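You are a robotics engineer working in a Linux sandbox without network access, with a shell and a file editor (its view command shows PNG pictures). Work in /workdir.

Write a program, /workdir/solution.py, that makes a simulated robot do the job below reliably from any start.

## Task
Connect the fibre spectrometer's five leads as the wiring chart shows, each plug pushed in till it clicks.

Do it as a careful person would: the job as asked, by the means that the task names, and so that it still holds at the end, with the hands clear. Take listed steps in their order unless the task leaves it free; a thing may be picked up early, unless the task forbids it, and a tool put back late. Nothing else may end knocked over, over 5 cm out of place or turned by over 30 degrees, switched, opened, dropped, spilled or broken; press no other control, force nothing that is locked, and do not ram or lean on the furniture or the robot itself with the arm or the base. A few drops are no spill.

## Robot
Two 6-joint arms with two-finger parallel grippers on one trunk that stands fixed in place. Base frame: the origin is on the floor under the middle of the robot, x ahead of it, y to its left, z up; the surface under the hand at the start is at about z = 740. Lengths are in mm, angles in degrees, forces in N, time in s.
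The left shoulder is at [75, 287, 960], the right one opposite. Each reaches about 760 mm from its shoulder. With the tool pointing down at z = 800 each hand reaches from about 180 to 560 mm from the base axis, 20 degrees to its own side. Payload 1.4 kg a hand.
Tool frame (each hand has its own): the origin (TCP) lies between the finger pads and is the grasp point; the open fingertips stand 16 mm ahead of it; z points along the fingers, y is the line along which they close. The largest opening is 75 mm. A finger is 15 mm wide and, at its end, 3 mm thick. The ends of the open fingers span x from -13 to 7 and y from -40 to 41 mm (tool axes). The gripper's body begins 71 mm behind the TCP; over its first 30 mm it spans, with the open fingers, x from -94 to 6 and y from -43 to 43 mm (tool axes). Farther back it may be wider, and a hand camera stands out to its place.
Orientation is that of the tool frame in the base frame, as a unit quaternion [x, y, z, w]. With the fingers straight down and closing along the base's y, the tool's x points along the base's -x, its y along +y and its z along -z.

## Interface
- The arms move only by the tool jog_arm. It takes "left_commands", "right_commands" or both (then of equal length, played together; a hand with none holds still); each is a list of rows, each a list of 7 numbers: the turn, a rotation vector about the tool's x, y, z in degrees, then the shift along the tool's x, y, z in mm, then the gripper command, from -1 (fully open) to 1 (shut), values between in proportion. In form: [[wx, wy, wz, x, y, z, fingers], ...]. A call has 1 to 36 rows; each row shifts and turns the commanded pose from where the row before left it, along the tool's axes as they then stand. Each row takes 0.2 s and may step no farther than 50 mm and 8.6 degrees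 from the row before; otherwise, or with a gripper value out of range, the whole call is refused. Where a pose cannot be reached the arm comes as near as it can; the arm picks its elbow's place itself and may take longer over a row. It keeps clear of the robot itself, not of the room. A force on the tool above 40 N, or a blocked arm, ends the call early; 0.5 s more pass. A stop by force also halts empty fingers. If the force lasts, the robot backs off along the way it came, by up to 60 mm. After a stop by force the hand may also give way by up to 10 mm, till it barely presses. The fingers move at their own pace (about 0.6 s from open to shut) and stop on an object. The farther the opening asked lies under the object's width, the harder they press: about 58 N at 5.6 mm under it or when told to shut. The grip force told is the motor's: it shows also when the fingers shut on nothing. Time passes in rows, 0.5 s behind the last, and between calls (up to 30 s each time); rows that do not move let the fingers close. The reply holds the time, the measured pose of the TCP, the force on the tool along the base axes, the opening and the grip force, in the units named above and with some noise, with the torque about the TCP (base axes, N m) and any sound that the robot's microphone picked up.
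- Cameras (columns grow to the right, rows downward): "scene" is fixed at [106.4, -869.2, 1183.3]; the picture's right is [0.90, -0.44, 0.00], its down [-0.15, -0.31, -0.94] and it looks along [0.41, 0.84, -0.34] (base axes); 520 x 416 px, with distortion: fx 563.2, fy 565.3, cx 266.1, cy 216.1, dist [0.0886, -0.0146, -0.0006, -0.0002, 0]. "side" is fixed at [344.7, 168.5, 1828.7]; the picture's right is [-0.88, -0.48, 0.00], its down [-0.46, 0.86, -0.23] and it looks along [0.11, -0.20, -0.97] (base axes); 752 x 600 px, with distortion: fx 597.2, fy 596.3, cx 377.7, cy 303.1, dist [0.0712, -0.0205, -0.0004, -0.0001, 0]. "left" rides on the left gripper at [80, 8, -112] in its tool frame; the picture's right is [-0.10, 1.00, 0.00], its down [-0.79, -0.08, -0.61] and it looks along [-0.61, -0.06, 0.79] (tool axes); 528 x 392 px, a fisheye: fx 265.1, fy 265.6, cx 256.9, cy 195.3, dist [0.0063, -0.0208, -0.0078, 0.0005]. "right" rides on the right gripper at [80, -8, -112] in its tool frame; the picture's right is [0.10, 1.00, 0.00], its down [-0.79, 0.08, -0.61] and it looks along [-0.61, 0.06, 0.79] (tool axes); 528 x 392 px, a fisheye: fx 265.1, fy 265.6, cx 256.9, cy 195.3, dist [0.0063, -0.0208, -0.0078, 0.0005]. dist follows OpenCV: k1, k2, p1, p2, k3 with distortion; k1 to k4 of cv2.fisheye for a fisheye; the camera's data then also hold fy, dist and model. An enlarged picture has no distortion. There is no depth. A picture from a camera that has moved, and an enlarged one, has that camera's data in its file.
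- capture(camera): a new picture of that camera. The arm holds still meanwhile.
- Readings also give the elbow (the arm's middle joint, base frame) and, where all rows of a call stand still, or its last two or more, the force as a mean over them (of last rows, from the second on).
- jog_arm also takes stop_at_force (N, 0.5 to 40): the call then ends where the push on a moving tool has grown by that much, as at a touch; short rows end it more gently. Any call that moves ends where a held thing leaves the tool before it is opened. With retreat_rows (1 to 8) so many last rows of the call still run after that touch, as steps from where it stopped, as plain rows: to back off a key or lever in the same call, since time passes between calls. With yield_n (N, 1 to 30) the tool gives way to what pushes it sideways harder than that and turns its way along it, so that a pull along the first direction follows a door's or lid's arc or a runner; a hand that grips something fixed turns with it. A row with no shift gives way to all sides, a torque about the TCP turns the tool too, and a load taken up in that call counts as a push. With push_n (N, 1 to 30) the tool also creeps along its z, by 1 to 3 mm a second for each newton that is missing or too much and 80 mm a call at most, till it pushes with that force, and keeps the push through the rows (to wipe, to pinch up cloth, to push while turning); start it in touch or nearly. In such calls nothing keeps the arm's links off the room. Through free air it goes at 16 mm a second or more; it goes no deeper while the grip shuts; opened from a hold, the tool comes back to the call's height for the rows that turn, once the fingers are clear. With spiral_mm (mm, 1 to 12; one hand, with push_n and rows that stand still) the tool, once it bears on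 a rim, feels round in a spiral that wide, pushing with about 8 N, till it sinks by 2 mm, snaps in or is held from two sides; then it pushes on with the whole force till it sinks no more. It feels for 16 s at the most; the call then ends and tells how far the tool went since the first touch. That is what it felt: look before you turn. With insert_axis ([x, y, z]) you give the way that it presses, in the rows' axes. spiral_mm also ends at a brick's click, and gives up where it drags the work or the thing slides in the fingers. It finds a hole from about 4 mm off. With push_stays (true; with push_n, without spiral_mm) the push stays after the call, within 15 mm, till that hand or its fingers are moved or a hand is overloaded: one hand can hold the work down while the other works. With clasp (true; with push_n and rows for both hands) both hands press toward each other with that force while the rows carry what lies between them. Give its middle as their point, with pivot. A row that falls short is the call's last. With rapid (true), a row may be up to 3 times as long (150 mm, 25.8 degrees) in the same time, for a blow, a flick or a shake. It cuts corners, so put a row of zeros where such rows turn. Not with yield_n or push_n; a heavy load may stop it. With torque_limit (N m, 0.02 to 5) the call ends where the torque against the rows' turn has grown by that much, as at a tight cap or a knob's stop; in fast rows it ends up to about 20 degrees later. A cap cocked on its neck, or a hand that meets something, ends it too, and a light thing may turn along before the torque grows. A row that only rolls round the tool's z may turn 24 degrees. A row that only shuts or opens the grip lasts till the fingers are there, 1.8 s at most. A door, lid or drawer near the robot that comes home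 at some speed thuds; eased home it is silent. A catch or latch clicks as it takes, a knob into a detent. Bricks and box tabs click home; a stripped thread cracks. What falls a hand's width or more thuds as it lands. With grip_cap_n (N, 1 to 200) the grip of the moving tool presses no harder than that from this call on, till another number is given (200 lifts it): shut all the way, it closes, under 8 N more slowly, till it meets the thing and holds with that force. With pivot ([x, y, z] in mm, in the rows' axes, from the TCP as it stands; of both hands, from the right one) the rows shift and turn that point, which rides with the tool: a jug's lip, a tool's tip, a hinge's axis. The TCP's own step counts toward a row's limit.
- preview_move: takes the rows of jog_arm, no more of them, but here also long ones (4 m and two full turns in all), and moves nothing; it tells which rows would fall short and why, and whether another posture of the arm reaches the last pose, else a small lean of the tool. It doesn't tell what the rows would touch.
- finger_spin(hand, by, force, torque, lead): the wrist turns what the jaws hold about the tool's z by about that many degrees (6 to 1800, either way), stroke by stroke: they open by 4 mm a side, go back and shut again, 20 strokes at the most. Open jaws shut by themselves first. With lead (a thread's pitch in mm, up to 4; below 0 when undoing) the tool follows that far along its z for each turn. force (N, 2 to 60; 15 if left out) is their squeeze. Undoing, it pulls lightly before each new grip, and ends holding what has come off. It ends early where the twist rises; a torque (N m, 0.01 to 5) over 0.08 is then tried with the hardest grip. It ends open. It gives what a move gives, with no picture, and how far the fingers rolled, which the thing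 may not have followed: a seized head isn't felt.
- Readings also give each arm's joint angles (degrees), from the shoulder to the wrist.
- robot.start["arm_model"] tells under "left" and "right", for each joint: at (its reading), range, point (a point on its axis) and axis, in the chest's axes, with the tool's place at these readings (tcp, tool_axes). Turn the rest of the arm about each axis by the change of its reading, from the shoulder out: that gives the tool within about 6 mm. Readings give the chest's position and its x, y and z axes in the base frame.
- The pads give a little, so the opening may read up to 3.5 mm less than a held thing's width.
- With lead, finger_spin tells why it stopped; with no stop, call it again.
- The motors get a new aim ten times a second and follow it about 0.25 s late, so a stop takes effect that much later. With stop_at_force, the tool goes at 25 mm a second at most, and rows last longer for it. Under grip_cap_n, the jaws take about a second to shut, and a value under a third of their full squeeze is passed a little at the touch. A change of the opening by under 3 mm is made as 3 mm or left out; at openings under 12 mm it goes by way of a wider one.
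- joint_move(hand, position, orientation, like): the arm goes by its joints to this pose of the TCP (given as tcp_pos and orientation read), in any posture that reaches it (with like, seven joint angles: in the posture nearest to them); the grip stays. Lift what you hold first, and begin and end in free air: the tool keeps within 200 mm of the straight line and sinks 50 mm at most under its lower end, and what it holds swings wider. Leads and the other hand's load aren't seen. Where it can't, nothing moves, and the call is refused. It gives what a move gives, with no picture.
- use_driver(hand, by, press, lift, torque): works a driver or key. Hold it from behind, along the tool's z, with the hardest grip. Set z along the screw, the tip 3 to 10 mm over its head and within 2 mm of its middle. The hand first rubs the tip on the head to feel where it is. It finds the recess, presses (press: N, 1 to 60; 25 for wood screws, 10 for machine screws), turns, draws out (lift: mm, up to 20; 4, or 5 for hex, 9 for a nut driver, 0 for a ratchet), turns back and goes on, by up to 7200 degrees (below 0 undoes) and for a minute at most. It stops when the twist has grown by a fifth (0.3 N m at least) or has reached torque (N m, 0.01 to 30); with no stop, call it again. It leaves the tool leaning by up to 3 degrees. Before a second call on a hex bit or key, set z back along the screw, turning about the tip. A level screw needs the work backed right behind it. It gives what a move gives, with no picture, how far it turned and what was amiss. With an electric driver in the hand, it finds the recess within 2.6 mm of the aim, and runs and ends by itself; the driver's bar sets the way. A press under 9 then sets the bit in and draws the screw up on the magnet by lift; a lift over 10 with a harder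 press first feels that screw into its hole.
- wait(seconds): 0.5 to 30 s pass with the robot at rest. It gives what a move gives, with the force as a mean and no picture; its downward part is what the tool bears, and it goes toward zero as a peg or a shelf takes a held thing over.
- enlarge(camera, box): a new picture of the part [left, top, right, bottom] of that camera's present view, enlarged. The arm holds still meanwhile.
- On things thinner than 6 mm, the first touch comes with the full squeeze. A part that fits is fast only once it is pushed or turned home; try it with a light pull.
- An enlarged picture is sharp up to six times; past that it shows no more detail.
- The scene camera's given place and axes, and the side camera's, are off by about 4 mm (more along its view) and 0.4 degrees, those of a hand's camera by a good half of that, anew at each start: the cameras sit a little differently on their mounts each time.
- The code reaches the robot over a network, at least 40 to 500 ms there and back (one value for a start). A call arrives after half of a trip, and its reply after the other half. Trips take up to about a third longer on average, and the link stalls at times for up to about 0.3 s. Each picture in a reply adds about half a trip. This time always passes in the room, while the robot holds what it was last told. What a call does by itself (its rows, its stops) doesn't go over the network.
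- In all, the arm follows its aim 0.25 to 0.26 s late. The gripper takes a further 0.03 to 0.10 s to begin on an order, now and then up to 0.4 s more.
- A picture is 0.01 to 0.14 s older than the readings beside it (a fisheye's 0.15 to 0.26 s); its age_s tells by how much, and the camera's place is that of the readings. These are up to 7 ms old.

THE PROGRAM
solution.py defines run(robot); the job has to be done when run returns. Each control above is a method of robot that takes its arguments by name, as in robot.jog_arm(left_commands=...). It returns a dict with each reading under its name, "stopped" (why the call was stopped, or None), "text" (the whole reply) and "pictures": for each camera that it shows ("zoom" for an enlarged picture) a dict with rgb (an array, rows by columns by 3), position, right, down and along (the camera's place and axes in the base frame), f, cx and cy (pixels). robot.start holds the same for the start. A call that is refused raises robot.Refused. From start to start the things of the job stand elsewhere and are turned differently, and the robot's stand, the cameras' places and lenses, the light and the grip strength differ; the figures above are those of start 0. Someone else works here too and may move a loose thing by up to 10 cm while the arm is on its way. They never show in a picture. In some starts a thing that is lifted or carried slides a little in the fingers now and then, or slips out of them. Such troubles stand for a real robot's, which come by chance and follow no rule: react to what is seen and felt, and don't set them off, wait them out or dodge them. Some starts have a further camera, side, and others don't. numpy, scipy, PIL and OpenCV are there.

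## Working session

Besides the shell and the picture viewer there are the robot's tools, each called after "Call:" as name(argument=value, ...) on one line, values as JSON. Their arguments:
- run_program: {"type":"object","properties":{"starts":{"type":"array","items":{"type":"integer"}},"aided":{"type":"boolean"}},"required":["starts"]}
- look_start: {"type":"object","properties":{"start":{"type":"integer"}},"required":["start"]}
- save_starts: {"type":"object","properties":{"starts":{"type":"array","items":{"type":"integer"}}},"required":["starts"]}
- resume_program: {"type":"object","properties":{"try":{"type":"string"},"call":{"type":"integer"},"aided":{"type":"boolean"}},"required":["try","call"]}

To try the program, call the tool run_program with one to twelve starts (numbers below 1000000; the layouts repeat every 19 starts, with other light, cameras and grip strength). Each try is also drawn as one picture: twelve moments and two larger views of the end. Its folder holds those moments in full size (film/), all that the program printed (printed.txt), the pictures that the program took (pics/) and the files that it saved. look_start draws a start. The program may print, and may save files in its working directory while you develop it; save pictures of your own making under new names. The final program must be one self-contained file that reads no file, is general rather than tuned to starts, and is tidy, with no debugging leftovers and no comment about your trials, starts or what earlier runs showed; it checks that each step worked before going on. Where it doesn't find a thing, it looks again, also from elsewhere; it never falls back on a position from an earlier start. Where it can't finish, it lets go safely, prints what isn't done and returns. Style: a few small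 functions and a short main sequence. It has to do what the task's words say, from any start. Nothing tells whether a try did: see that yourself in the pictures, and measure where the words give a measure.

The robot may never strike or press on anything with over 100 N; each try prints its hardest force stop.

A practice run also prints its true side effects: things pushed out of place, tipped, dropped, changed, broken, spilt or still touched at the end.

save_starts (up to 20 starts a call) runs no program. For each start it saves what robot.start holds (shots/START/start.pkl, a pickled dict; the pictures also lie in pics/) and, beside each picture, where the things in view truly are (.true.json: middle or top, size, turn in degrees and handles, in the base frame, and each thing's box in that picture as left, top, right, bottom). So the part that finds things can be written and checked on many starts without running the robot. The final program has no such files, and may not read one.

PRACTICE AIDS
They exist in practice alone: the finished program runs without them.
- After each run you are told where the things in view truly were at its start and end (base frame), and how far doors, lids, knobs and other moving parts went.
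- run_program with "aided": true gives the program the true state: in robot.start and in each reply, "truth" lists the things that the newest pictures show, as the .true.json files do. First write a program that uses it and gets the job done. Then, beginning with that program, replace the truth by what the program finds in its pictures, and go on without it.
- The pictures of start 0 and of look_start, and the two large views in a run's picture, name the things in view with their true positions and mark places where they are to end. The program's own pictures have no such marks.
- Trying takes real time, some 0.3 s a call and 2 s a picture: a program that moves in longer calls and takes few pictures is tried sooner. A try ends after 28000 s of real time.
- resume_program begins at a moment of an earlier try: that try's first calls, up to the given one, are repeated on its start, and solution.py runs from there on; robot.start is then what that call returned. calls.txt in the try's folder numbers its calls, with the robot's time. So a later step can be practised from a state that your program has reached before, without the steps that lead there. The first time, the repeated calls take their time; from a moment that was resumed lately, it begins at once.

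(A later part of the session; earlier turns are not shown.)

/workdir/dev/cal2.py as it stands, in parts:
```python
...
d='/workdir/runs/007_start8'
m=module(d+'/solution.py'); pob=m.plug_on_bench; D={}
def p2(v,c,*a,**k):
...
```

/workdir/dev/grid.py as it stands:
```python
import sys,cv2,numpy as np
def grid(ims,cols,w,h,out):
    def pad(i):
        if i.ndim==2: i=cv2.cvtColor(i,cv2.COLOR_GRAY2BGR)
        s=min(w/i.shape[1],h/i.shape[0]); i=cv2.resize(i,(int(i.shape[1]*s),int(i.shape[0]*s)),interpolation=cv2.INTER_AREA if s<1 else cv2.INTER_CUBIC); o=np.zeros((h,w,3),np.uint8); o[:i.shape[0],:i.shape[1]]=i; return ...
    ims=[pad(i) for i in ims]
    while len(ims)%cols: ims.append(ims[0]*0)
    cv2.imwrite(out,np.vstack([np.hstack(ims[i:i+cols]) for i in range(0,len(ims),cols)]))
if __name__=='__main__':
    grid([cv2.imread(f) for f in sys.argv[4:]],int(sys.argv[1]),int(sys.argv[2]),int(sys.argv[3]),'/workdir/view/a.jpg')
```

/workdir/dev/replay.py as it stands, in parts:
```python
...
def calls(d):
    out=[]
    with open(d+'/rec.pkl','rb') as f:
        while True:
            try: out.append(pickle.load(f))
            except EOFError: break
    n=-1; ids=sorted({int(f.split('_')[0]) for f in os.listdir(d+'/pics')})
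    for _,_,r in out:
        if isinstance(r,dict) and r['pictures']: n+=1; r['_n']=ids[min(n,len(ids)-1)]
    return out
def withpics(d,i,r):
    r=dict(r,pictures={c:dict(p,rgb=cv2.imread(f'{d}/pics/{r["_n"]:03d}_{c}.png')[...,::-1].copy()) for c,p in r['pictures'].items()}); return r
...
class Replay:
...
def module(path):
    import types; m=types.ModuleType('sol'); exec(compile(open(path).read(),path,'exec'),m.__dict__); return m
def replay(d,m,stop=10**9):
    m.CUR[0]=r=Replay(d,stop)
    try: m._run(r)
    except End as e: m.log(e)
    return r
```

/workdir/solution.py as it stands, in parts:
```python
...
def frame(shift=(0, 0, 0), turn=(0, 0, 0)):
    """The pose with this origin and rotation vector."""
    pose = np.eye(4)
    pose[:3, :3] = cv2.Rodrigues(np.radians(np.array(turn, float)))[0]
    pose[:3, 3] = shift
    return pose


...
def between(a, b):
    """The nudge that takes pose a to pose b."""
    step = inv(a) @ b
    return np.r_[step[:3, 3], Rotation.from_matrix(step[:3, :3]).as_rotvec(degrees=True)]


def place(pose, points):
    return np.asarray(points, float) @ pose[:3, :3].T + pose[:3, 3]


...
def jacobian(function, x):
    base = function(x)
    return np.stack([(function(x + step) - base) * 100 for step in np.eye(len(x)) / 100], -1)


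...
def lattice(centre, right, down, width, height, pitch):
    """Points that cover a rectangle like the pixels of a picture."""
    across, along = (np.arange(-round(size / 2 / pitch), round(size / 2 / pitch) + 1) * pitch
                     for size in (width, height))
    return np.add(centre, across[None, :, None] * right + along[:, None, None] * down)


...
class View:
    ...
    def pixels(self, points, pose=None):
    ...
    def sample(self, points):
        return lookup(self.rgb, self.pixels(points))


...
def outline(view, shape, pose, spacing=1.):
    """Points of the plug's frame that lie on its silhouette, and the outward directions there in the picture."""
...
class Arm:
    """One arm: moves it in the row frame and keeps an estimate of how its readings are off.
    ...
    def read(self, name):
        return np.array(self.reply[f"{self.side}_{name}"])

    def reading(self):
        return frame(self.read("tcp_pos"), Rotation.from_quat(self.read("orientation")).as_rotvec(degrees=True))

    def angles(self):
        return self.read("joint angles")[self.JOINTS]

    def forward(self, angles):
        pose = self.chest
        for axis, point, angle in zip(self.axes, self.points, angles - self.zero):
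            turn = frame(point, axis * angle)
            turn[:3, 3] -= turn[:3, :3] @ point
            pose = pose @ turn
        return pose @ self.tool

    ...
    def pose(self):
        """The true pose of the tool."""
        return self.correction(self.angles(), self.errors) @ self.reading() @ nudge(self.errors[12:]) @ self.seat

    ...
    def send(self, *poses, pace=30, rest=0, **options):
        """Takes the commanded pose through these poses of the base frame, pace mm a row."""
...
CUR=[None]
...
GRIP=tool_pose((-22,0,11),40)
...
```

View /workdir/runs/008_start8/film.png

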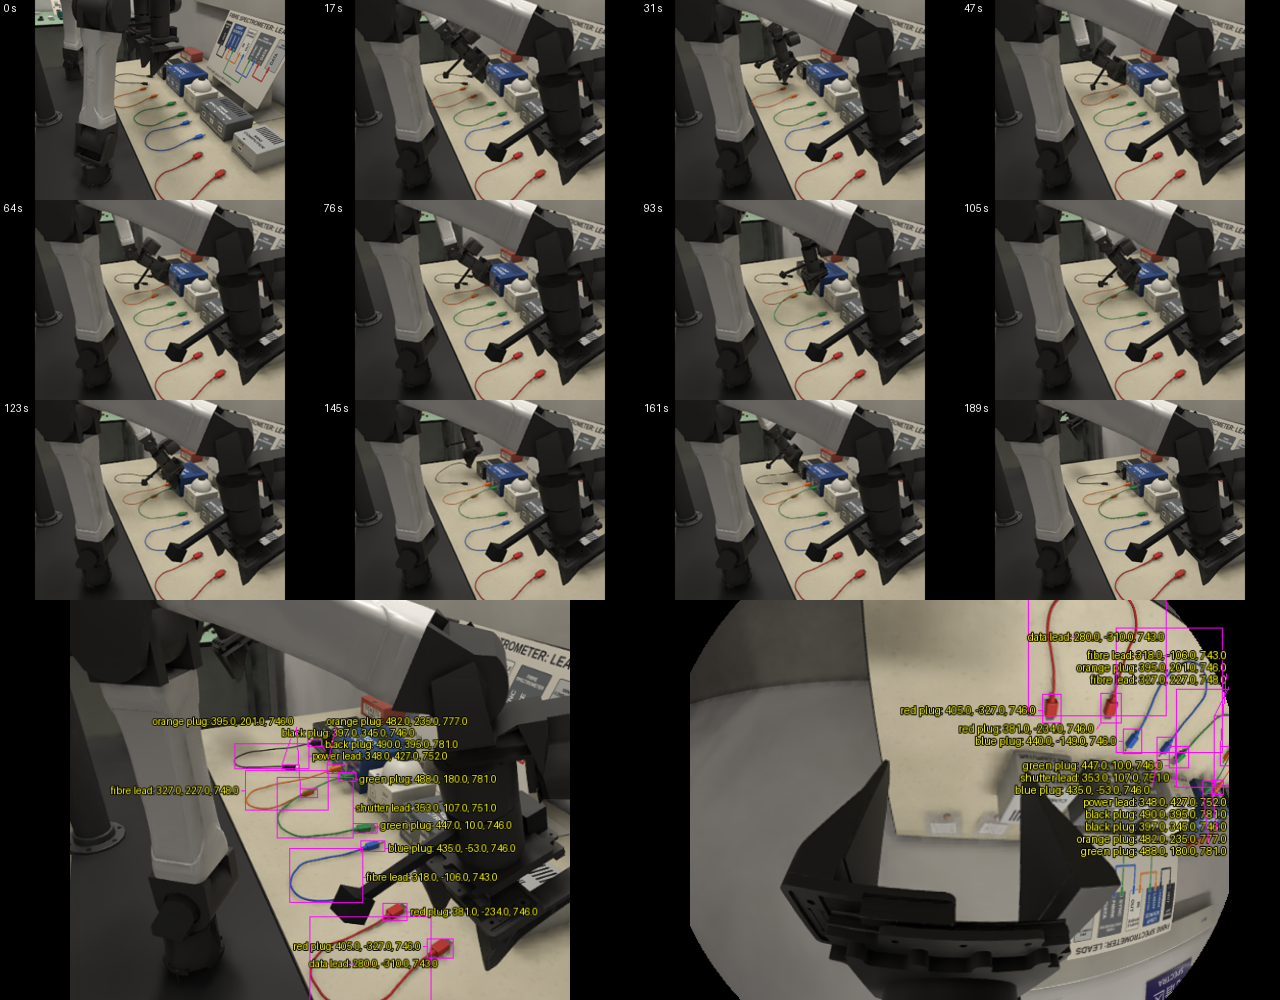

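```bash
cd /workdir && cat > dev/show.py <<'E'
from replay import *
from grid import grid
def overlay(m,v,shape,pose,edges=None,gain=1.3):
    im=np.clip(v.rgb*gain,0,255).astype(np.uint8)[...,::-1].copy()
    pts,n=m.outline(v,shape,pose,.6)
    for q in v.pixels(m.place(pose,pts)): cv2.circle(im,(int(q[0]*16),int(q[1]*16)),16,(0,255,255),-1,cv2.LINE_AA,4)
    if edges is not None:
        for q in edges: cv2.circle(im,(int(q[0]*16),int(q[1]*16)),16,(255,0,255),-1,cv2.LINE_AA,4)
    return im
def label(im,t):
    cv2.putText(im,t,(5,22),0,.7,(0,0,0),4); cv2.putText(im,t,(5,22),0,.7,(255,255,255),1); return im
if __name__=='__main__':
    d='/workdir/runs/'+sys.argv[1]; want=[int(a) for a in sys.argv[4:]]
    m=module(d+'/solution.py'); ims={}
    def dbg(kind,v,shape,pose,edges,*a):
        n=m.CUR[0].n
        if n in want and (n not in ims or a[-1]>ims[n][0]): ims[n]=(a[-1],overlay(m,v,shape,pose,edges))
    m.dbg=dbg; r=replay(d,m,max(want)+1); out=[]
    for n in want:
        im=ims[n][1] if n in ims else list(withpics(d,n,r.c[n][2])['pictures'].values())[0]['rgb'][...,::-1]
        out.append(label(im[::-1,::-1].copy(),str(n)))
    grid(out,int(sys.argv[2]),int(sys.argv[3]),int(sys.argv[3]),'/workdir/view/a.jpg')
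E
cd dev && python3 show.py 008_start8 4 380 39 47 54 81 95 103 135 139 152 160 194 197; python3 - <<'E'
from replay import *
for i,(n,k,r) in enumerate(calls('/workdir/runs/008_start8')):
    if r['stopped'] or 'heard' in r: print(i,n,r['stopped'],r.get('heard'),r.get('left_ft_force'))
    if i in (39,47,54,77,81,95,103,135,139,152,160,194,197): print(i,[(t['name'][:3],t['centre'],t['yaw'],t['tilt']) for t in r['truth'] if 'plug' in t['name'] and t['centre'][2]>760])
E
```

```text
39 [('ora', [360.0, 293.0, 802.0], -76.0, 65)]
47 [('ora', [461.0, 235.0, 783.0], -90.0, 105)]
54 [('ora', [473.0, 237.0, 784.0], -89.0, 105)]
77 [('ora', [483.0, 235.0, 775.0], -90.0, 102)]
81 [('ora', [482.0, 235.0, 777.0], -91.0, 96)]
95 [('ora', [482.0, 235.0, 777.0], -91.0, 96), ('gre', [425.0, 103.0, 805.0], -86.0, 65)]
103 [('ora', [482.0, 235.0, 777.0], -91.0, 96), ('gre', [460.0, 180.0, 780.0], -89.0, 89)]
135 [('ora', [482.0, 235.0, 777.0], -91.0, 96), ('gre', [488.0, 180.0, 781.0], -89.0, 87)]
136 jog_arm stopped in row 1 (left hand): the force on the tool passed its limit at 40 N (the readings are from after the stop); the commanded pose is now the measured one None [-0.7, 0.5, 0.9]
139 [('ora', [482.0, 235.0, 777.0], -91.0, 96), ('gre', [488.0, 180.0, 781.0], -90.0, 88)]
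152 [('bla', [450.0, 428.0, 805.0], -127.0, 66), ('ora', [482.0, 235.0, 777.0], -91.0, 96), ('gre', [488.0, 180.0, 781.0], -90.0, 88)]
160 [('bla', [456.0, 396.0, 781.0], -89.0, 89), ('ora', [482.0, 235.0, 777.0], -91.0, 96), ('gre', [488.0, 180.0, 781.0], -90.0, 88)]
192 jog_arm None snap [-11.2, -0.5, 10.4]
194 [('bla', [490.0, 395.0, 781.0], -90.0, 86), ('ora', [482.0, 235.0, 777.0], -91.0, 96), ('gre', [488.0, 180.0, 781.0], -90.0, 88)]
197 [('bla', [490.0, 395.0, 781.0], -90.0, 87), ('ora', [482.0, 235.0, 777.0], -91.0, 96), ('gre', [488.0, 180.0, 781.0], -90.0, 88)]Traceback (most recent call last):
  File "/workdir/dev/show.py", line 20, in <module>
    im=ims[n][1] if n in ims else list(withpics(d,n,r.c[n][2])['pictures'].values())[0]['rgb'][...,::-1]
                                  ~~~~~~~~~~~~~~~~~~~~~~~~~~~~~~~~~~~~~~~~~~~~~~~~~~^^^
IndexError: list index out of range
```

View /workdir/view/a.jpg

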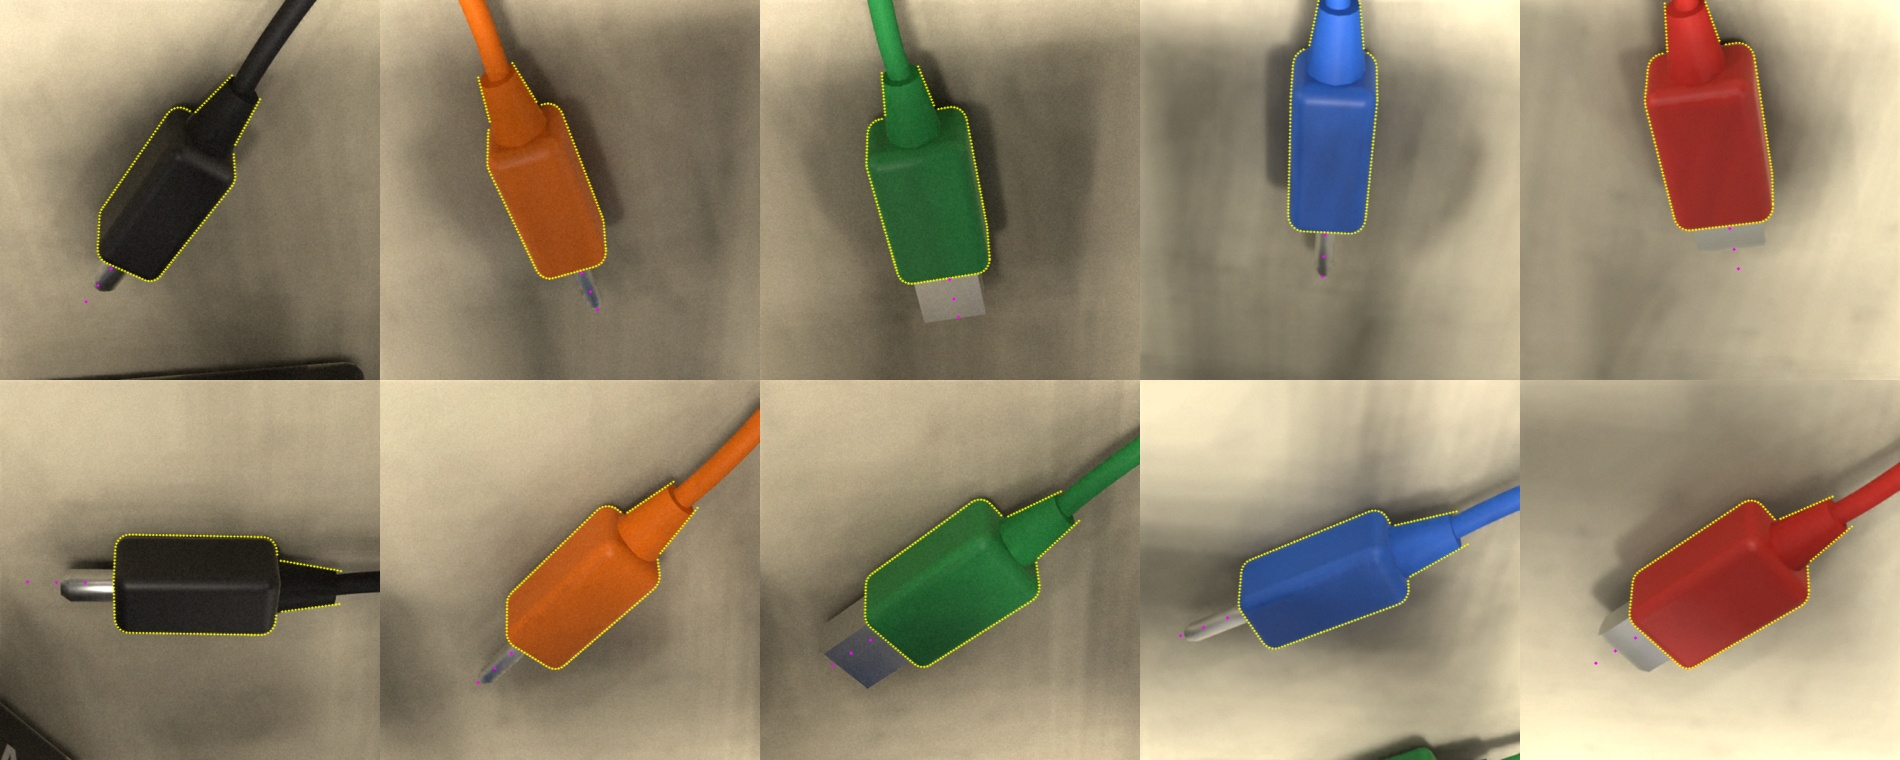

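```bash
cd /workdir/dev && python3 show.py 008_start8 4 350 39 47 54 80 95 103 135 138 152 160 194 197
```

```text
(no output)
```

View /workdir/view/a.jpg

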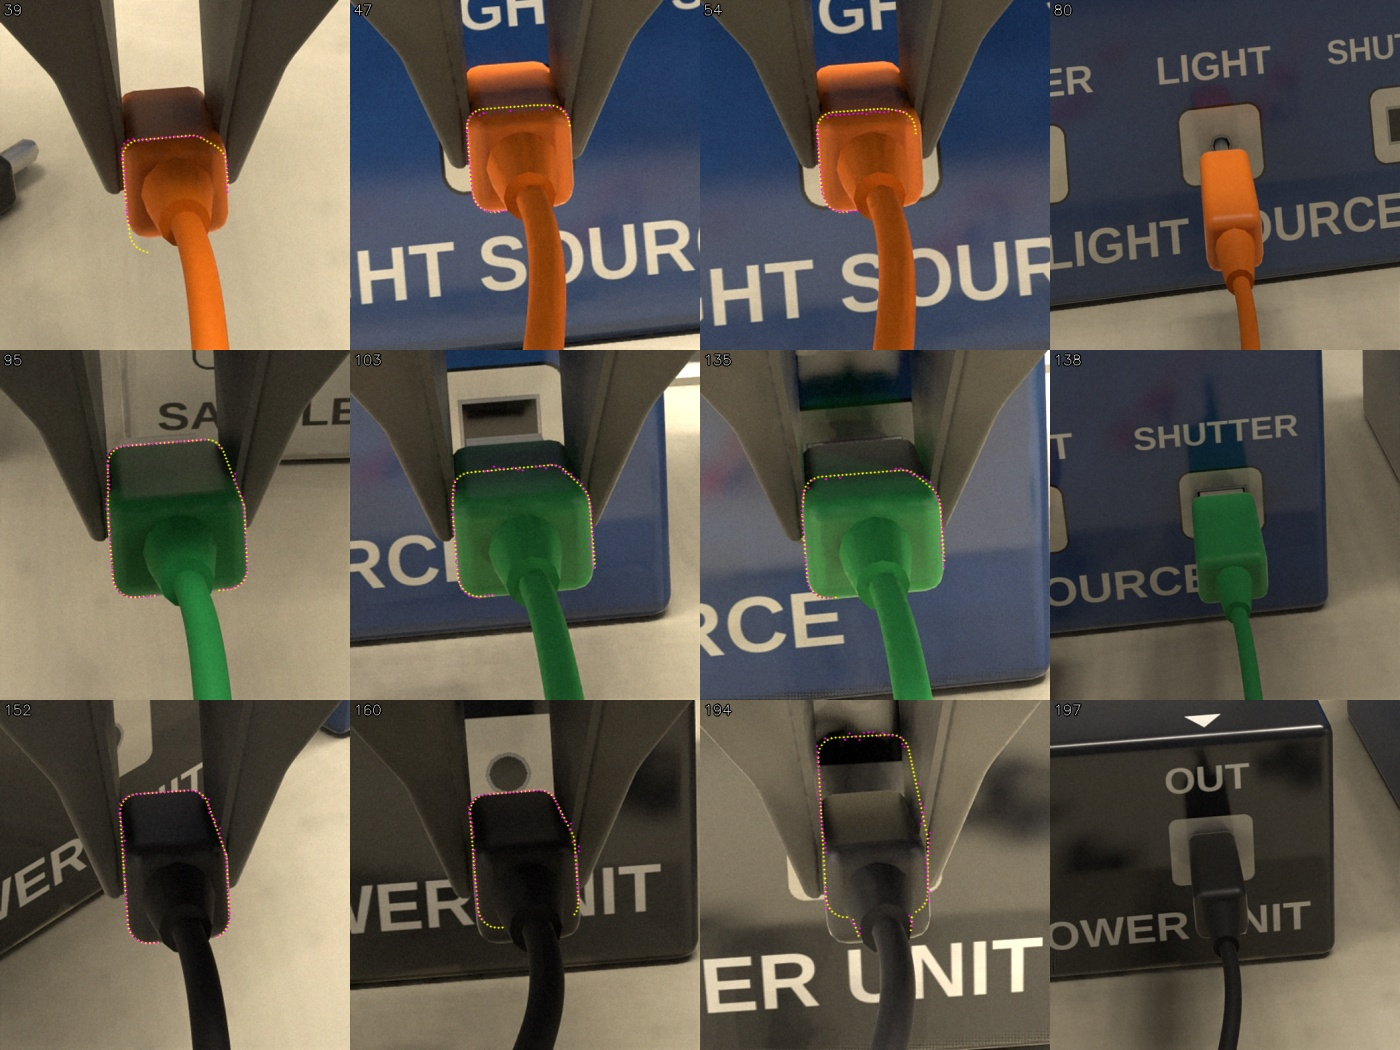

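```bash
cd /workdir/dev && cat > stiff.py <<'E'
from replay import *
d='/workdir/runs/'+sys.argv[1]
m=module(d+'/solution.py'); send=m.Arm.send; D=[]
globals().update({k:v for k,v in m.__dict__.items() if not k.startswith('__')})
def s2(a,*p,**k):
    q0=a.angles()
    send(a,*p,**k); q=a.angles(); F=a.forward(q)
    J=jacobian(lambda t:between(F,a.forward(t)),q)
    dq=np.linalg.solve(J,between(a.reading(),a.command))
    for _ in range(3): dq=dq+np.linalg.solve(J,between(inv(F)@a.forward(q+dq),inv(a.reading())@a.command))
    R=a.reading()[:3,:3]; f=np.array(a.reply.get(a.side+'_mean force',a.read('ft_force')))
    W=np.r_[R.T@f/1000*57.3,R.T@a.read('wrist_torque')]
    D.append((m.CUR[0].n,a.side,dq,-J.T@W,f,q-q0))
m.Arm.send=s2; replay(d,m)
for n,s,dq,t,f,mv in D:
    if norm(f)>9 or n<58: print(n,s[0],dq,t,np.sign(mv).astype(int) if norm(f)<9 else t/dq)
E
python3 stiff.py 008_start8
```

```text
1 r [ 0.28  0.18 -0.23  0.1  -0.13  0.18] [-0.15 -0.31 -0.89 -0.55  0.02 -0.08] [-1 -1  1 -1 -1 -1]
2 l [-0.17 -0.36  0.63 -0.81 -0.1  -0.46] [-0.15  0.21  0.56  0.34  0.08 -0.02] [-1 -1  1 -1  1 -1]
4 l [-0.23 -0.19  0.3   0.1  -0.34 -0.28] [ 0.02 -0.29 -0.59 -0.37 -0.02  0.01] [-1  1 -1  1 -1 -1]
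6 l [-0.12  0.34 -0.32  0.04 -0.49 -0.31] [ 0.05 -0.06 -0.4  -0.32 -0.04 -0.02] [-1 -1  1 -1 -1 -1]
8 l [-0.1   0.24 -0.14 -0.32 -0.43 -0.  ] [ 0.17  0.07  0.26  0.17 -0.06 -0.  ] [-1 -1  1 -1 -1 -1]
11 l [-0.25  0.09 -0.09 -0.08  0.24 -0.13] [-0.09 -0.16 -0.1  -0.02  0.06 -0.01] [ 1 -1  1 -1  1  1]
14 l [-0.25  0.1  -0.45  0.65 -0.08  0.3 ] [-0.02 -0.29 -0.58 -0.3   0.03  0.07] [ 1  1 -1  1  1  1]
17 l [-0.16  0.07 -0.   -0.27  0.03 -0.  ] [ 0.12 -0.05 -0.39 -0.23 -0.08  0.03] [ 1  1 -1  1  1  1]
20 l [-0.27  0.04 -0.01 -0.5  -0.03 -0.19] [-0.17 -0.05  0.36  0.23  0.17 -0.05] [-1 -1  1 -1  1  1]
22 l [ 0.12  0.34 -0.09  0.12  0.04 -0.23] [-0.04 -0.12 -0.5  -0.24  0.05 -0.06] [-1 -1  1 -1 -1 -1]
24 l [-0.05 -0.24  0.25 -0.1   0.02  0.05] [-0.   -0.06 -0.43 -0.35  0.06 -0.07] [-1  1 -1  1  1 -1]
26 l [ 0.08  0.4  -0.15 -0.27  0.27  0.13] [-0.08  0.18  0.18  0.06  0.03  0.  ] [ 1 -1  1 -1  1  1]
29 l [ 0.12  0.6  -0.07 -0.6   0.39  0.13] [ 0.02  0.07 -0.01 -0.02 -0.02  0.02] [ 1 -1  1 -1  1  1]
30 l [ 0.3   0.42 -0.27 -0.18  0.72  0.34] [ 0.07 -0.13 -0.7  -0.32 -0.03  0.03] [ 0  1 -1 -1  0  0]
33 l [-0.19  0.06 -0.16 -0.08  0.01 -0.18] [ 0.33  0.16 -0.15 -0.07 -0.2   0.06] [ 1  1  1 -1  1  1]
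34 l [ 0.01  0.15 -0.15 -0.19  0.21 -0.13] [ 0.13 -0.56 -0.56 -0.28 -0.02  0.02] [-1 -1 -1  1  0 -1]
35 l [-0.03  0.4   0.11 -0.89  0.12 -0.36] [ 0.13  0.42  0.52  0.27 -0.05  0.01] [ 1  1  0 -1  0  1]
37 l [-0.21  0.35 -0.03 -0.58 -0.15 -0.19] [ 0.13  0.34  0.05  0.05 -0.09  0.03] [ 1  1  1 -1  1  0]
38 l [ 0.17  0.31 -0.13 -0.12  0.06 -0.15] [ 0.05 -0.31 -0.66 -0.38 -0.04 -0.02] [-1 -1 -1  1 -1 -1]
40 l [ 0.28  0.42 -0.2  -0.61  0.28 -0.24] [ 0.07  0.07 -0.01 -0.02 -0.03 -0.01] [ 1 -1  1 -1  1 -1]
41 l [-0.16  0.25 -0.35  0.05 -0.12 -0.5 ] [ 0.02 -0.01 -0.36 -0.11 -0.02  0.01] [-1  1 -1 -1  0  0]
42 l [-0.24  0.54  0.1  -1.09 -0.2  -0.35] [-0.29 -0.12 -0.46 -0.18  0.08 -0.01] [ 0  0 -1  1  0 -1]
43 l [-0.34  0.67  0.11 -1.22 -0.39 -0.23] [-0.3   0.12  0.2   0.1   0.14 -0.05] [-1  1  1 -1  0  0]
44 l [-0.17  0.36 -0.01 -0.91 -0.3  -0.15] [-0.03 -0.14 -0.15 -0.08  0.   -0.01] [-1  1  1 -1 -1  0]
48 l [ 0.17  0.59 -0.16 -0.68  0.38  0.05] [-0.35 -0.25 -0.71 -0.31  0.13 -0.02] [-1  1 -1  1 -1 -1]
49 l [ 0.07  0.3  -0.4  -0.09  0.3   0.07] [-0.12  0.23 -0.2  -0.04  0.04  0.02] [ 1  1  1 -1  1 -1]
50 l [-0.07  0.01  0.05 -0.46 -0.1  -0.09] [ 0.04 -0.54 -0.47 -0.25  0.02 -0.  ] [ 0 -1 -1  1  1  1]
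51 l [-0.14  0.06 -0.25 -0.16 -0.37 -0.21] [ 0.1  -0.48 -0.19 -0.17 -0.01  0.03] [ 0 -1  1 -1 -1  0]
55 l [-0.04  0.12 -0.21 -0.19 -0.06  0.01] [ 0.58 -0.54 -0.47 -0.26 -0.21  0.03] [ 1 -1  0  1 -1 -1]
56 l [-0.08  0.07 -0.16 -0.2  -0.09 -0.09] [ 0.17 -0.03  0.04  0.02 -0.04 -0.  ] [ 0  1 -1 -1  0  0]
57 l [-0.04  0.17 -0.21 -0.11 -0.23 -0.09] [-0.04  0.13 -0.11 -0.01 -0.02 -0.03] [-1  0 -1  1 -1  0]
71 l [ 0.07 -0.06 -0.52 -2.55  0.15 -0.2 ] [-0.28  0.37 -2.66 -0.91 -0.09 -0.  ] [-4.03 -5.8   5.08  0.36 -0.6   0.  ]
72 l [ 0.04  0.19 -0.74 -2.74  0.19 -0.15] [-0.49  0.62 -2.96 -0.99 -0.09  0.02] [-13.46   3.21   3.97   0.36  -0.5   -0.1 ]
73 l [-0.04  0.37 -0.71 -3.34  0.   -0.05] [-0.8   2.18 -3.72 -1.06 -0.14 -0.01] [  22.32    5.92    5.27    0.32 -238.86    0.28]
74 l [-0.01  0.49 -0.92 -3.35  0.08  0.05] [-1.21  2.89 -4.29 -1.14 -0.09 -0.01] [106.54   5.91   4.68   0.34  -1.09  -0.17]
75 l [-0.12  0.64 -0.98 -3.71 -0.08 -0.01] [-1.24  4.07 -5.07 -1.28 -0.23 -0.01] [10.76  6.37  5.2   0.34  2.84  1.51]
76 l [-0.11  0.78 -1.31 -3.52 -0.08  0.01] [-1.65  4.52 -5.02 -1.2  -0.11 -0.05] [15.01  5.79  3.82  0.34  1.35 -9.44]
126 l [-0.17  0.56 -0.57 -1.73  0.08 -0.3 ] [-0.63  1.45 -0.94 -0.73  0.04 -0.03] [3.74 2.59 1.65 0.42 0.47 0.1 ]
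127 l [-0.05  0.55 -0.62 -1.65  0.26 -0.25] [-0.79  2.6  -0.88 -0.85 -0.05  0.02] [14.46  4.77  1.41  0.51 -0.17 -0.08]
128 l [-0.08  0.61 -0.5  -2.21  0.26 -0.2 ] [-0.93  2.95 -0.87 -0.92 -0.01 -0.  ] [11.29  4.87  1.74  0.41 -0.04  0.02]
129 l [-0.14  0.78 -0.75 -2.26  0.24 -0.27] [-1.09  3.1  -0.73 -0.87  0.05 -0.01] [7.79 3.95 0.98 0.38 0.19 0.04]
130 l [-0.21  0.81 -0.66 -2.65  0.19 -0.24] [-1.06  3.84 -0.85 -1.05 -0.02 -0.  ] [ 4.99  4.75  1.28  0.4  -0.11  0.02]
131 l [-0.32  0.95 -0.87 -2.74  0.   -0.42] [-1.19  4.1  -0.83 -1.09 -0.02 -0.01] [  3.73   4.32   0.95   0.4  -23.25   0.01]
132 l [-0.31  1.07 -0.98 -3.01  0.1  -0.36] [-1.38  5.03 -0.8  -1.19 -0.   -0.08] [ 4.52  4.69  0.82  0.4  -0.01  0.24]
133 l [-0.33  1.14 -0.78 -3.75  0.15 -0.57] [-1.04  4.68 -1.08 -1.32 -0.04 -0.04] [ 3.17  4.12  1.39  0.35 -0.26  0.07]
134 l [-0.27  1.11 -0.62 -4.34  0.29 -0.62] [-1.34  6.33 -0.99 -1.58 -0.02 -0.06] [ 4.91  5.69  1.58  0.36 -0.05  0.1 ]
136 l [-0. -0. -0.  0.  0. -0.] [-1.26  5.66 -1.79 -2.32 -0.09  0.14] [ 1.36e+14 -9.08e+14  4.10e+13 -5.07e+13 -2.16e+14 -9.86e+12]
186 l [ 0.04  0.26 -0.49 -0.71  0.55 -0.2 ] [ 0.39  1.45 -1.08 -0.84 -0.02 -0.03] [10.33  5.57  2.22  1.19 -0.04  0.17]
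187 l [ 0.01  0.16 -0.26 -1.18  0.41 -0.28] [ 0.47  2.11 -1.32 -1.08 -0.01 -0.04] [73.15 13.24  5.15  0.92 -0.03  0.14]
188 l [ 0.04  0.22 -0.13 -1.65  0.47 -0.26] [ 0.82  2.73 -1.03 -1.   -0.11 -0.  ] [23.03 12.54  8.15  0.61 -0.24  0.02]
189 l [ 0.09  0.35 -0.32 -1.69  0.44 -0.3 ] [ 0.48  3.07 -0.94 -0.98  0.03 -0.02] [5.11 8.84 2.93 0.58 0.06 0.07]
190 l [ 0.13  0.48 -0.36 -2.06  0.51 -0.26] [ 0.64  2.47 -1.2  -1.1  -0.02 -0.05] [ 4.85  5.11  3.34  0.53 -0.04  0.18]
191 l [ 0.08  0.47 -0.41 -1.96  0.37 -0.28] [ 0.64  2.63 -1.21 -1.14 -0.03 -0.02] [ 7.86  5.64  2.95  0.58 -0.09  0.08]
192 l [ 0.07  0.56 -0.45 -2.12  0.34 -0.26] [ 0.81  2.47 -1.3  -1.19 -0.1  -0.03] [10.83  4.4   2.9   0.56 -0.29  0.11]
193 l [ 0.13  0.53 -0.26 -2.55  0.42 -0.22] [ 0.93  3.39 -1.21 -1.22 -0.06  0.06] [ 7.42  6.45  4.59  0.48 -0.15 -0.26]
195 l [ 0.4   0.5  -0.1  -2.33 -1.38  0.12] [ 2.27  2.69 -1.02 -1.   -0.37  0.05] [ 5.7   5.39 10.69  0.43  0.27  0.41]
```

```bash
cd /workdir/dev && cat >> stiff.py <<'E'
E
python3 - <<'E'
import sys; sys.argv=['','008_start8']
src=open('stiff.py').read().split('for n,s,dq')[0]; exec(src)
r=Replay(d); a=Arm(r,'left',[])
print(place(inv(a.tool),a.points)); print(a.axes@a.tool[:3,:3]); print(a.limits)
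for n,s,dq,t,f,mv in D:
    if 56<n<77 or 171<n<194: print(n,dq[1:4],t[1:4],f)
E
```

```text
[[ 235.11  143.38   71.09]
 [ 217.35  134.09   30.19]
 [ 180.66  114.24 -230.5 ]
 [ -43.86   -0.25 -240.28]
 [ -79.26  -17.93 -166.28]
 [ -44.06    0.07 -130.98]]
[[-0.    0.    1.  ]
 [-0.45  0.89 -0.  ]
 [-0.45  0.89 -0.  ]
 [-0.45  0.89 -0.  ]
 [-0.89 -0.45 -0.  ]
 [-0.    0.   -1.  ]]
[[-148.  173.]
 [ -88.  118.]
 [   2.  175.]
 [ -88.   88.]
 [   2.  178.]
 [-118.  118.]]
57 [ 0.17 -0.21 -0.11] [ 0.13 -0.11 -0.01] [-0.73 -0.08  0.62]
58 [ 0.23 -0.22 -0.04] [ 0.25 -0.08  0.03] [-0.88  0.18  0.95]
59 [ 0.06 -0.14  0.04] [-0.11 -0.37 -0.14] [-1.09  0.01  0.1 ]
60 [-0.05 -0.19 -0.04] [-0.16 -0.63 -0.25] [-1.89 -0.1   0.36]
61 [ 0.05 -0.17 -0.68] [-0.18 -1.04 -0.39] [-3.35 -0.04  0.82]
63 [-0.03 -0.28 -0.75] [-0.31 -1.02 -0.42] [-2.87  0.07  0.38]
64 [ 0.16 -0.43 -1.14] [-0.13 -1.37 -0.5 ] [-4.71 -0.19  1.45]
65 [ 0.28 -0.56 -1.41] [-0.13 -1.47 -0.53] [-5.04 -0.09  1.55]
66 [ 0.19 -0.7  -1.44] [-0.32 -1.86 -0.71] [-5.9   0.15  1.51]
67 [ 0.11 -0.57 -2.06] [-0.48 -1.88 -0.77] [-5.59 -0.09  1.06]
68 [ 0.01 -0.62 -2.1 ] [-0.95 -1.68 -0.78] [-3.66  0.02 -0.85]
70 [-0.06 -0.49 -2.49] [-1.29 -1.31 -0.76] [-1.32 -0.09 -2.28]
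71 [-0.06 -0.52 -2.55] [ 0.37 -2.66 -0.91] [-10.35   0.9    5.06]
72 [ 0.19 -0.74 -2.74] [ 0.62 -2.96 -0.99] [-12.11   0.65   6.41]
73 [ 0.37 -0.71 -3.34] [ 2.18 -3.72 -1.06] [-18.68   0.87  12.9 ]
74 [ 0.49 -0.92 -3.35] [ 2.89 -4.29 -1.14] [-22.73   0.61  15.96]
75 [ 0.64 -0.98 -3.71] [ 4.07 -5.07 -1.28] [-28.33   1.33  21.15]
76 [ 0.78 -1.31 -3.52] [ 4.52 -5.02 -1.2 ] [-29.51   0.46  22.53]
172 [-0.24 -0.14  1.13] [-0.15 -0.44 -0.23] [-1.25  0.15  0.06]
173 [-0.15 -0.11  0.99] [-0.04 -0.35 -0.19] [-1.21  0.01  0.32]
174 [-0.17  0.06  0.85] [-0.09 -0.55 -0.3 ] [-1.68 -0.35  0.42]
175 [-0.09 -0.04  0.86] [-0.16 -0.45 -0.26] [-1.14 -0.33  0.15]
176 [-0.25 -0.04  0.95] [ 0.11 -0.08 -0.07] [-0.57  0.1   0.53]
178 [-0.21 -0.35  1.25] [-0.43 -1.01 -0.52] [-2.52 -0.35 -0.08]
179 [-0.15 -0.32  0.84] [-0.3  -0.84 -0.47] [-2.13 -0.61  0.24]
180 [-0.23 -0.41  0.75] [ 0.07 -0.85 -0.52] [-3.12 -0.64  1.48]
181 [-0.1  -0.53  0.56] [ 0.14 -0.92 -0.56] [-3.41 -1.14  1.77]
182 [-0.06 -0.41  0.17] [ 0.71 -0.84 -0.55] [-4.77 -0.74  3.44]
183 [ 0.18 -0.62  0.  ] [-0.25 -1.2  -0.66] [-3.7  -0.31  0.77]
185 [ 0.12 -0.31 -0.63] [ 1.1  -1.11 -0.79] [-6.73 -0.73  5.17]
186 [ 0.26 -0.49 -0.71] [ 1.45 -1.08 -0.84] [-7.51 -0.74  6.31]
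187 [ 0.16 -0.26 -1.18] [ 2.11 -1.32 -1.08] [-10.    -1.12   8.83]
188 [ 0.22 -0.13 -1.65] [ 2.73 -1.03 -1.  ] [-10.71  -0.38  10.43]
189 [ 0.35 -0.32 -1.69] [ 3.07 -0.94 -0.98] [-11.08  -1.26  11.33]
190 [ 0.48 -0.36 -2.06] [ 2.47 -1.2  -1.1 ] [-10.55  -0.78   9.78]
191 [ 0.47 -0.41 -1.96] [ 2.63 -1.21 -1.14] [-10.96  -0.83  10.34]
192 [ 0.56 -0.45 -2.12] [ 2.47 -1.3  -1.19] [-10.98  -0.48   9.95]
193 [ 0.53 -0.26 -2.55] [ 3.39 -1.21 -1.22] [-13.15  -0.45  12.58]
```

```bash
cd /workdir/dev && cat > ih.py <<'E'
from replay import *
d='/workdir/runs/'+sys.argv[1]
m=module(d+'/solution.py'); pic=m.Arm.picture
globals().update({k:v for k,v in m.__dict__.items() if not k.startswith('__')})
B=frame((-504,-235,-740))
def p2(a,*p,**k):
    v=pic(a,*p,**k); r=m.CUR[0]
    if r.n>26:
      for t in r.truth or []:
        if 'plug' in t['name']:
            q=place(GRIP@inv(a.pose())@B,t['centre'])
            if norm(q)<70: print(r.n,t['name'],q+(14,0,0),place(B,t['centre']),t['tilt'])
    return v
m.Arm.picture=p2; replay(d,m)
E
python3 ih.py 008_start8
```

```text
27 black plug [ 60.7   44.64 -19.41] [-107.  111.    6.] 90
27 orange plug [ 28.4    0.48 -34.66] [-132.   60.    6.] 90
28 black plug [ 59.56  45.55 -20.75] [-107.  111.    6.] 90
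28 orange plug [ 27.36   1.32 -36.  ] [-132.   60.    6.] 90
31 black plug [ 39.47  42.71 -24.34] [-107.  111.    6.] 90
31 orange plug [  3.41  -1.17 -24.47] [-132.   60.    6.] 90
32 black plug [ 39.83  41.82 -24.42] [-107.  111.    6.] 90
32 orange plug [  3.68  -1.99 -24.6 ] [-132.   60.    6.] 90
36 black plug [38.95 42.84 -1.07] [-107.  111.    6.] 90
36 orange plug [ 2.7  -0.88 -1.19] [-132.   60.    6.] 90
39 orange plug [ 3.3  -1.07 -0.7 ] [-144.   58.   62.] 65
45 orange plug [ 2.29 -1.35 -0.88] [-43.   0.  43.] 105
46 orange plug [ 2.73 -0.8  -1.08] [-43.   0.  43.] 105
47 orange plug [ 2.66 -0.74 -1.06] [-43.   0.  43.] 105
52 orange plug [ 2.5   1.33 -1.58] [-31.   2.  44.] 105
53 orange plug [ 2.74 -0.07 -1.07] [-31.   2.  44.] 105
54 orange plug [ 2.7  -0.06 -1.09] [-31.   2.  44.] 105
62 orange plug [ 2.41 -1.51 -0.96] [-24.  -1.  43.] 104
69 orange plug [ 1.4  -1.46 -0.78] [-24.   0.  36.] 102
77 orange plug [ 1.32 -2.72  0.27] [-21.   0.  35.] 102
82 green plug [ 31.09  -1.53 -31.86] [ -65. -130.    6.] 90
83 green plug [ 28.73  -2.2  -33.28] [ -65. -130.    6.] 90
86 green plug [  0.9    0.27 -26.19] [ -65. -130.    6.] 90
87 green plug [  1.61   0.37 -25.34] [ -65. -130.    6.] 90
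92 green plug [ 0.19  1.11 -1.49] [ -65. -130.    6.] 90
95 green plug [-1.32 -0.77 -0.05] [ -79. -132.   65.] 65
101 orange plug [21.46 54.14 -4.17] [-22.   0.  37.] 96
101 green plug [-1.49 -0.47 -1.18] [-44. -55.  40.] 89
102 orange plug [21.74 54.55 -4.24] [-22.   0.  37.] 96
102 green plug [-0.95 -0.17 -1.17] [-44. -55.  40.] 89
103 orange plug [21.74 54.57 -4.24] [-22.   0.  37.] 96
103 green plug [-0.96 -0.14 -1.15] [-44. -55.  40.] 89
107 orange plug [ 8.45 54.19 -4.42] [-22.   0.  37.] 96
107 green plug [-0.74 -0.63 -0.44] [-30. -55.  41.] 89
108 orange plug [ 8.45 54.18 -4.31] [-22.   0.  37.] 96
108 green plug [-0.66 -0.65 -0.38] [-30. -55.  41.] 89
109 orange plug [ 8.42 54.16 -4.32] [-22.   0.  37.] 96
109 green plug [-0.68 -0.67 -0.38] [-30. -55.  41.] 89
118 orange plug [ 0.85 54.42 -5.86] [-22.   0.  37.] 96
118 green plug [-1.01 -1.57 -1.01] [-23. -56.  42.] 89
125 orange plug [-4.17 53.98 -4.44] [-22.   0.  37.] 96
125 green plug [-1.02 -1.06 -1.1 ] [-18. -55.  40.] 89
135 orange plug [-7.12 52.78 -3.96] [-22.   0.  37.] 96
135 green plug [-2.22 -2.24  1.12] [-16. -55.  41.] 87
140 black plug [ 25.52  -4.69 -34.66] [-49. 188.   6.] 90
141 black plug [ 25.31  -5.01 -34.97] [-49. 188.   6.] 90
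144 black plug [ -2.43  -0.02 -26.54] [-49. 188.   6.] 90
145 black plug [ -3.21   0.88 -26.23] [-49. 188.   6.] 90
149 black plug [-1.18  0.55 -1.07] [-49. 188.   6.] 90
152 black plug [-1.67  0.79  0.29] [-54. 193.  65.] 66
158 black plug [-2.6  -0.2  -0.13] [-48. 161.  41.] 89
159 black plug [-1.96 -0.29 -0.15] [-48. 161.  41.] 89
160 black plug [-2.05 -0.27 -0.05] [-48. 161.  41.] 89
165 black plug [-1.81 -0.15  0.03] [-30. 160.  41.] 89
166 black plug [-1.37 -0.57  0.41] [-30. 160.  41.] 89
167 black plug [-1.38 -0.61  0.43] [-30. 160.  41.] 89
177 black plug [-1.25  0.41 -0.17] [-22. 162.  42.] 89
184 black plug [-2.03  0.47  0.43] [-20. 160.  41.] 88
194 black plug [-2.91  0.79  0.9 ] [-14. 160.  41.] 86
```

```bash
cd /workdir/dev && cat > fing.py <<'E'
from replay import *
from grid import grid
d='/workdir/runs/008_start8'
m=module(d+'/solution.py'); pic=m.Arm.picture; V={}
globals().update({k:v for k,v in m.__dict__.items() if not k.startswith('__')})
def p2(a,*p,**k):
    v=pic(a,*p,**k); V[m.CUR[0].n]=(v,a); return v
m.Arm.picture=p2; replay(d,m,50)
ims=[]
for n in (5,27):
    v,a=V[n]; v.pose=inv(a.seat)@a.mount
    im=np.clip(v.sample(lattice((6,0,-35),np.array([0,1.,0]),np.array([0,0,1.]),160,130,.25))*1.8,0,255).astype(np.uint8)[...,::-1].copy()
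    for y in range(-80,81,10): cv2.line(im,((y+80)*4,0),((y+80)*4,600),(0,255,255) if y%50==0 else (90,140,140),1)
    for z in range(-100,31,10): cv2.line(im,(0,(z+100)*4),(700,(z+100)*4),(0,255,255) if z%50==0 else (90,140,140),1)
    ims.append(im)
grid(ims,2,641,521,'/workdir/view/a.jpg')
E
python3 fing.py; ls ../runs/00[234]*/pics | grep -c zoom; cat grip.py | head -30
```

```text
96
from cam import *
from grid import grid
import pickle
ims=[]
for s,cam,yy in ((2,'side',40),(2,'side',0)):
    d=pickle.load(open(f'../shots/{s}/start.pkl','rb')); v=View(d['pictures'][cam])
    p=np.array(d['right_tcp_pos']);R=Rot.from_quat(d['right_orientation']).as_matrix()
    res=.33
    Z,X=np.meshgrid(np.arange(-200,40,res),np.arange(130,-120,-res),indexing='ij')
    im=v.sample(p+np.stack([X,X*0-yy,Z],-1)@R.T)[...,::-1].copy(); im=cv2.convertScaleAbs(im,alpha=2)
    for x in range(120,-120,-20):
        u=int((130-x)/res); cv2.line(im,(u,0),(u,800),(0,160,160)); cv2.putText(im,str(x),(u-12,18),0,.4,(0,255,255))
    for z in range(-200,40,20):
        u=int((z+200)/res); cv2.line(im,(0,u),(800,u),(0,160,160)); cv2.putText(im,str(z),(8,u+4),0,.4,(0,255,255))
    ims.append(im)
cv2.imwrite('../view/a.jpg',np.hstack(ims))
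```

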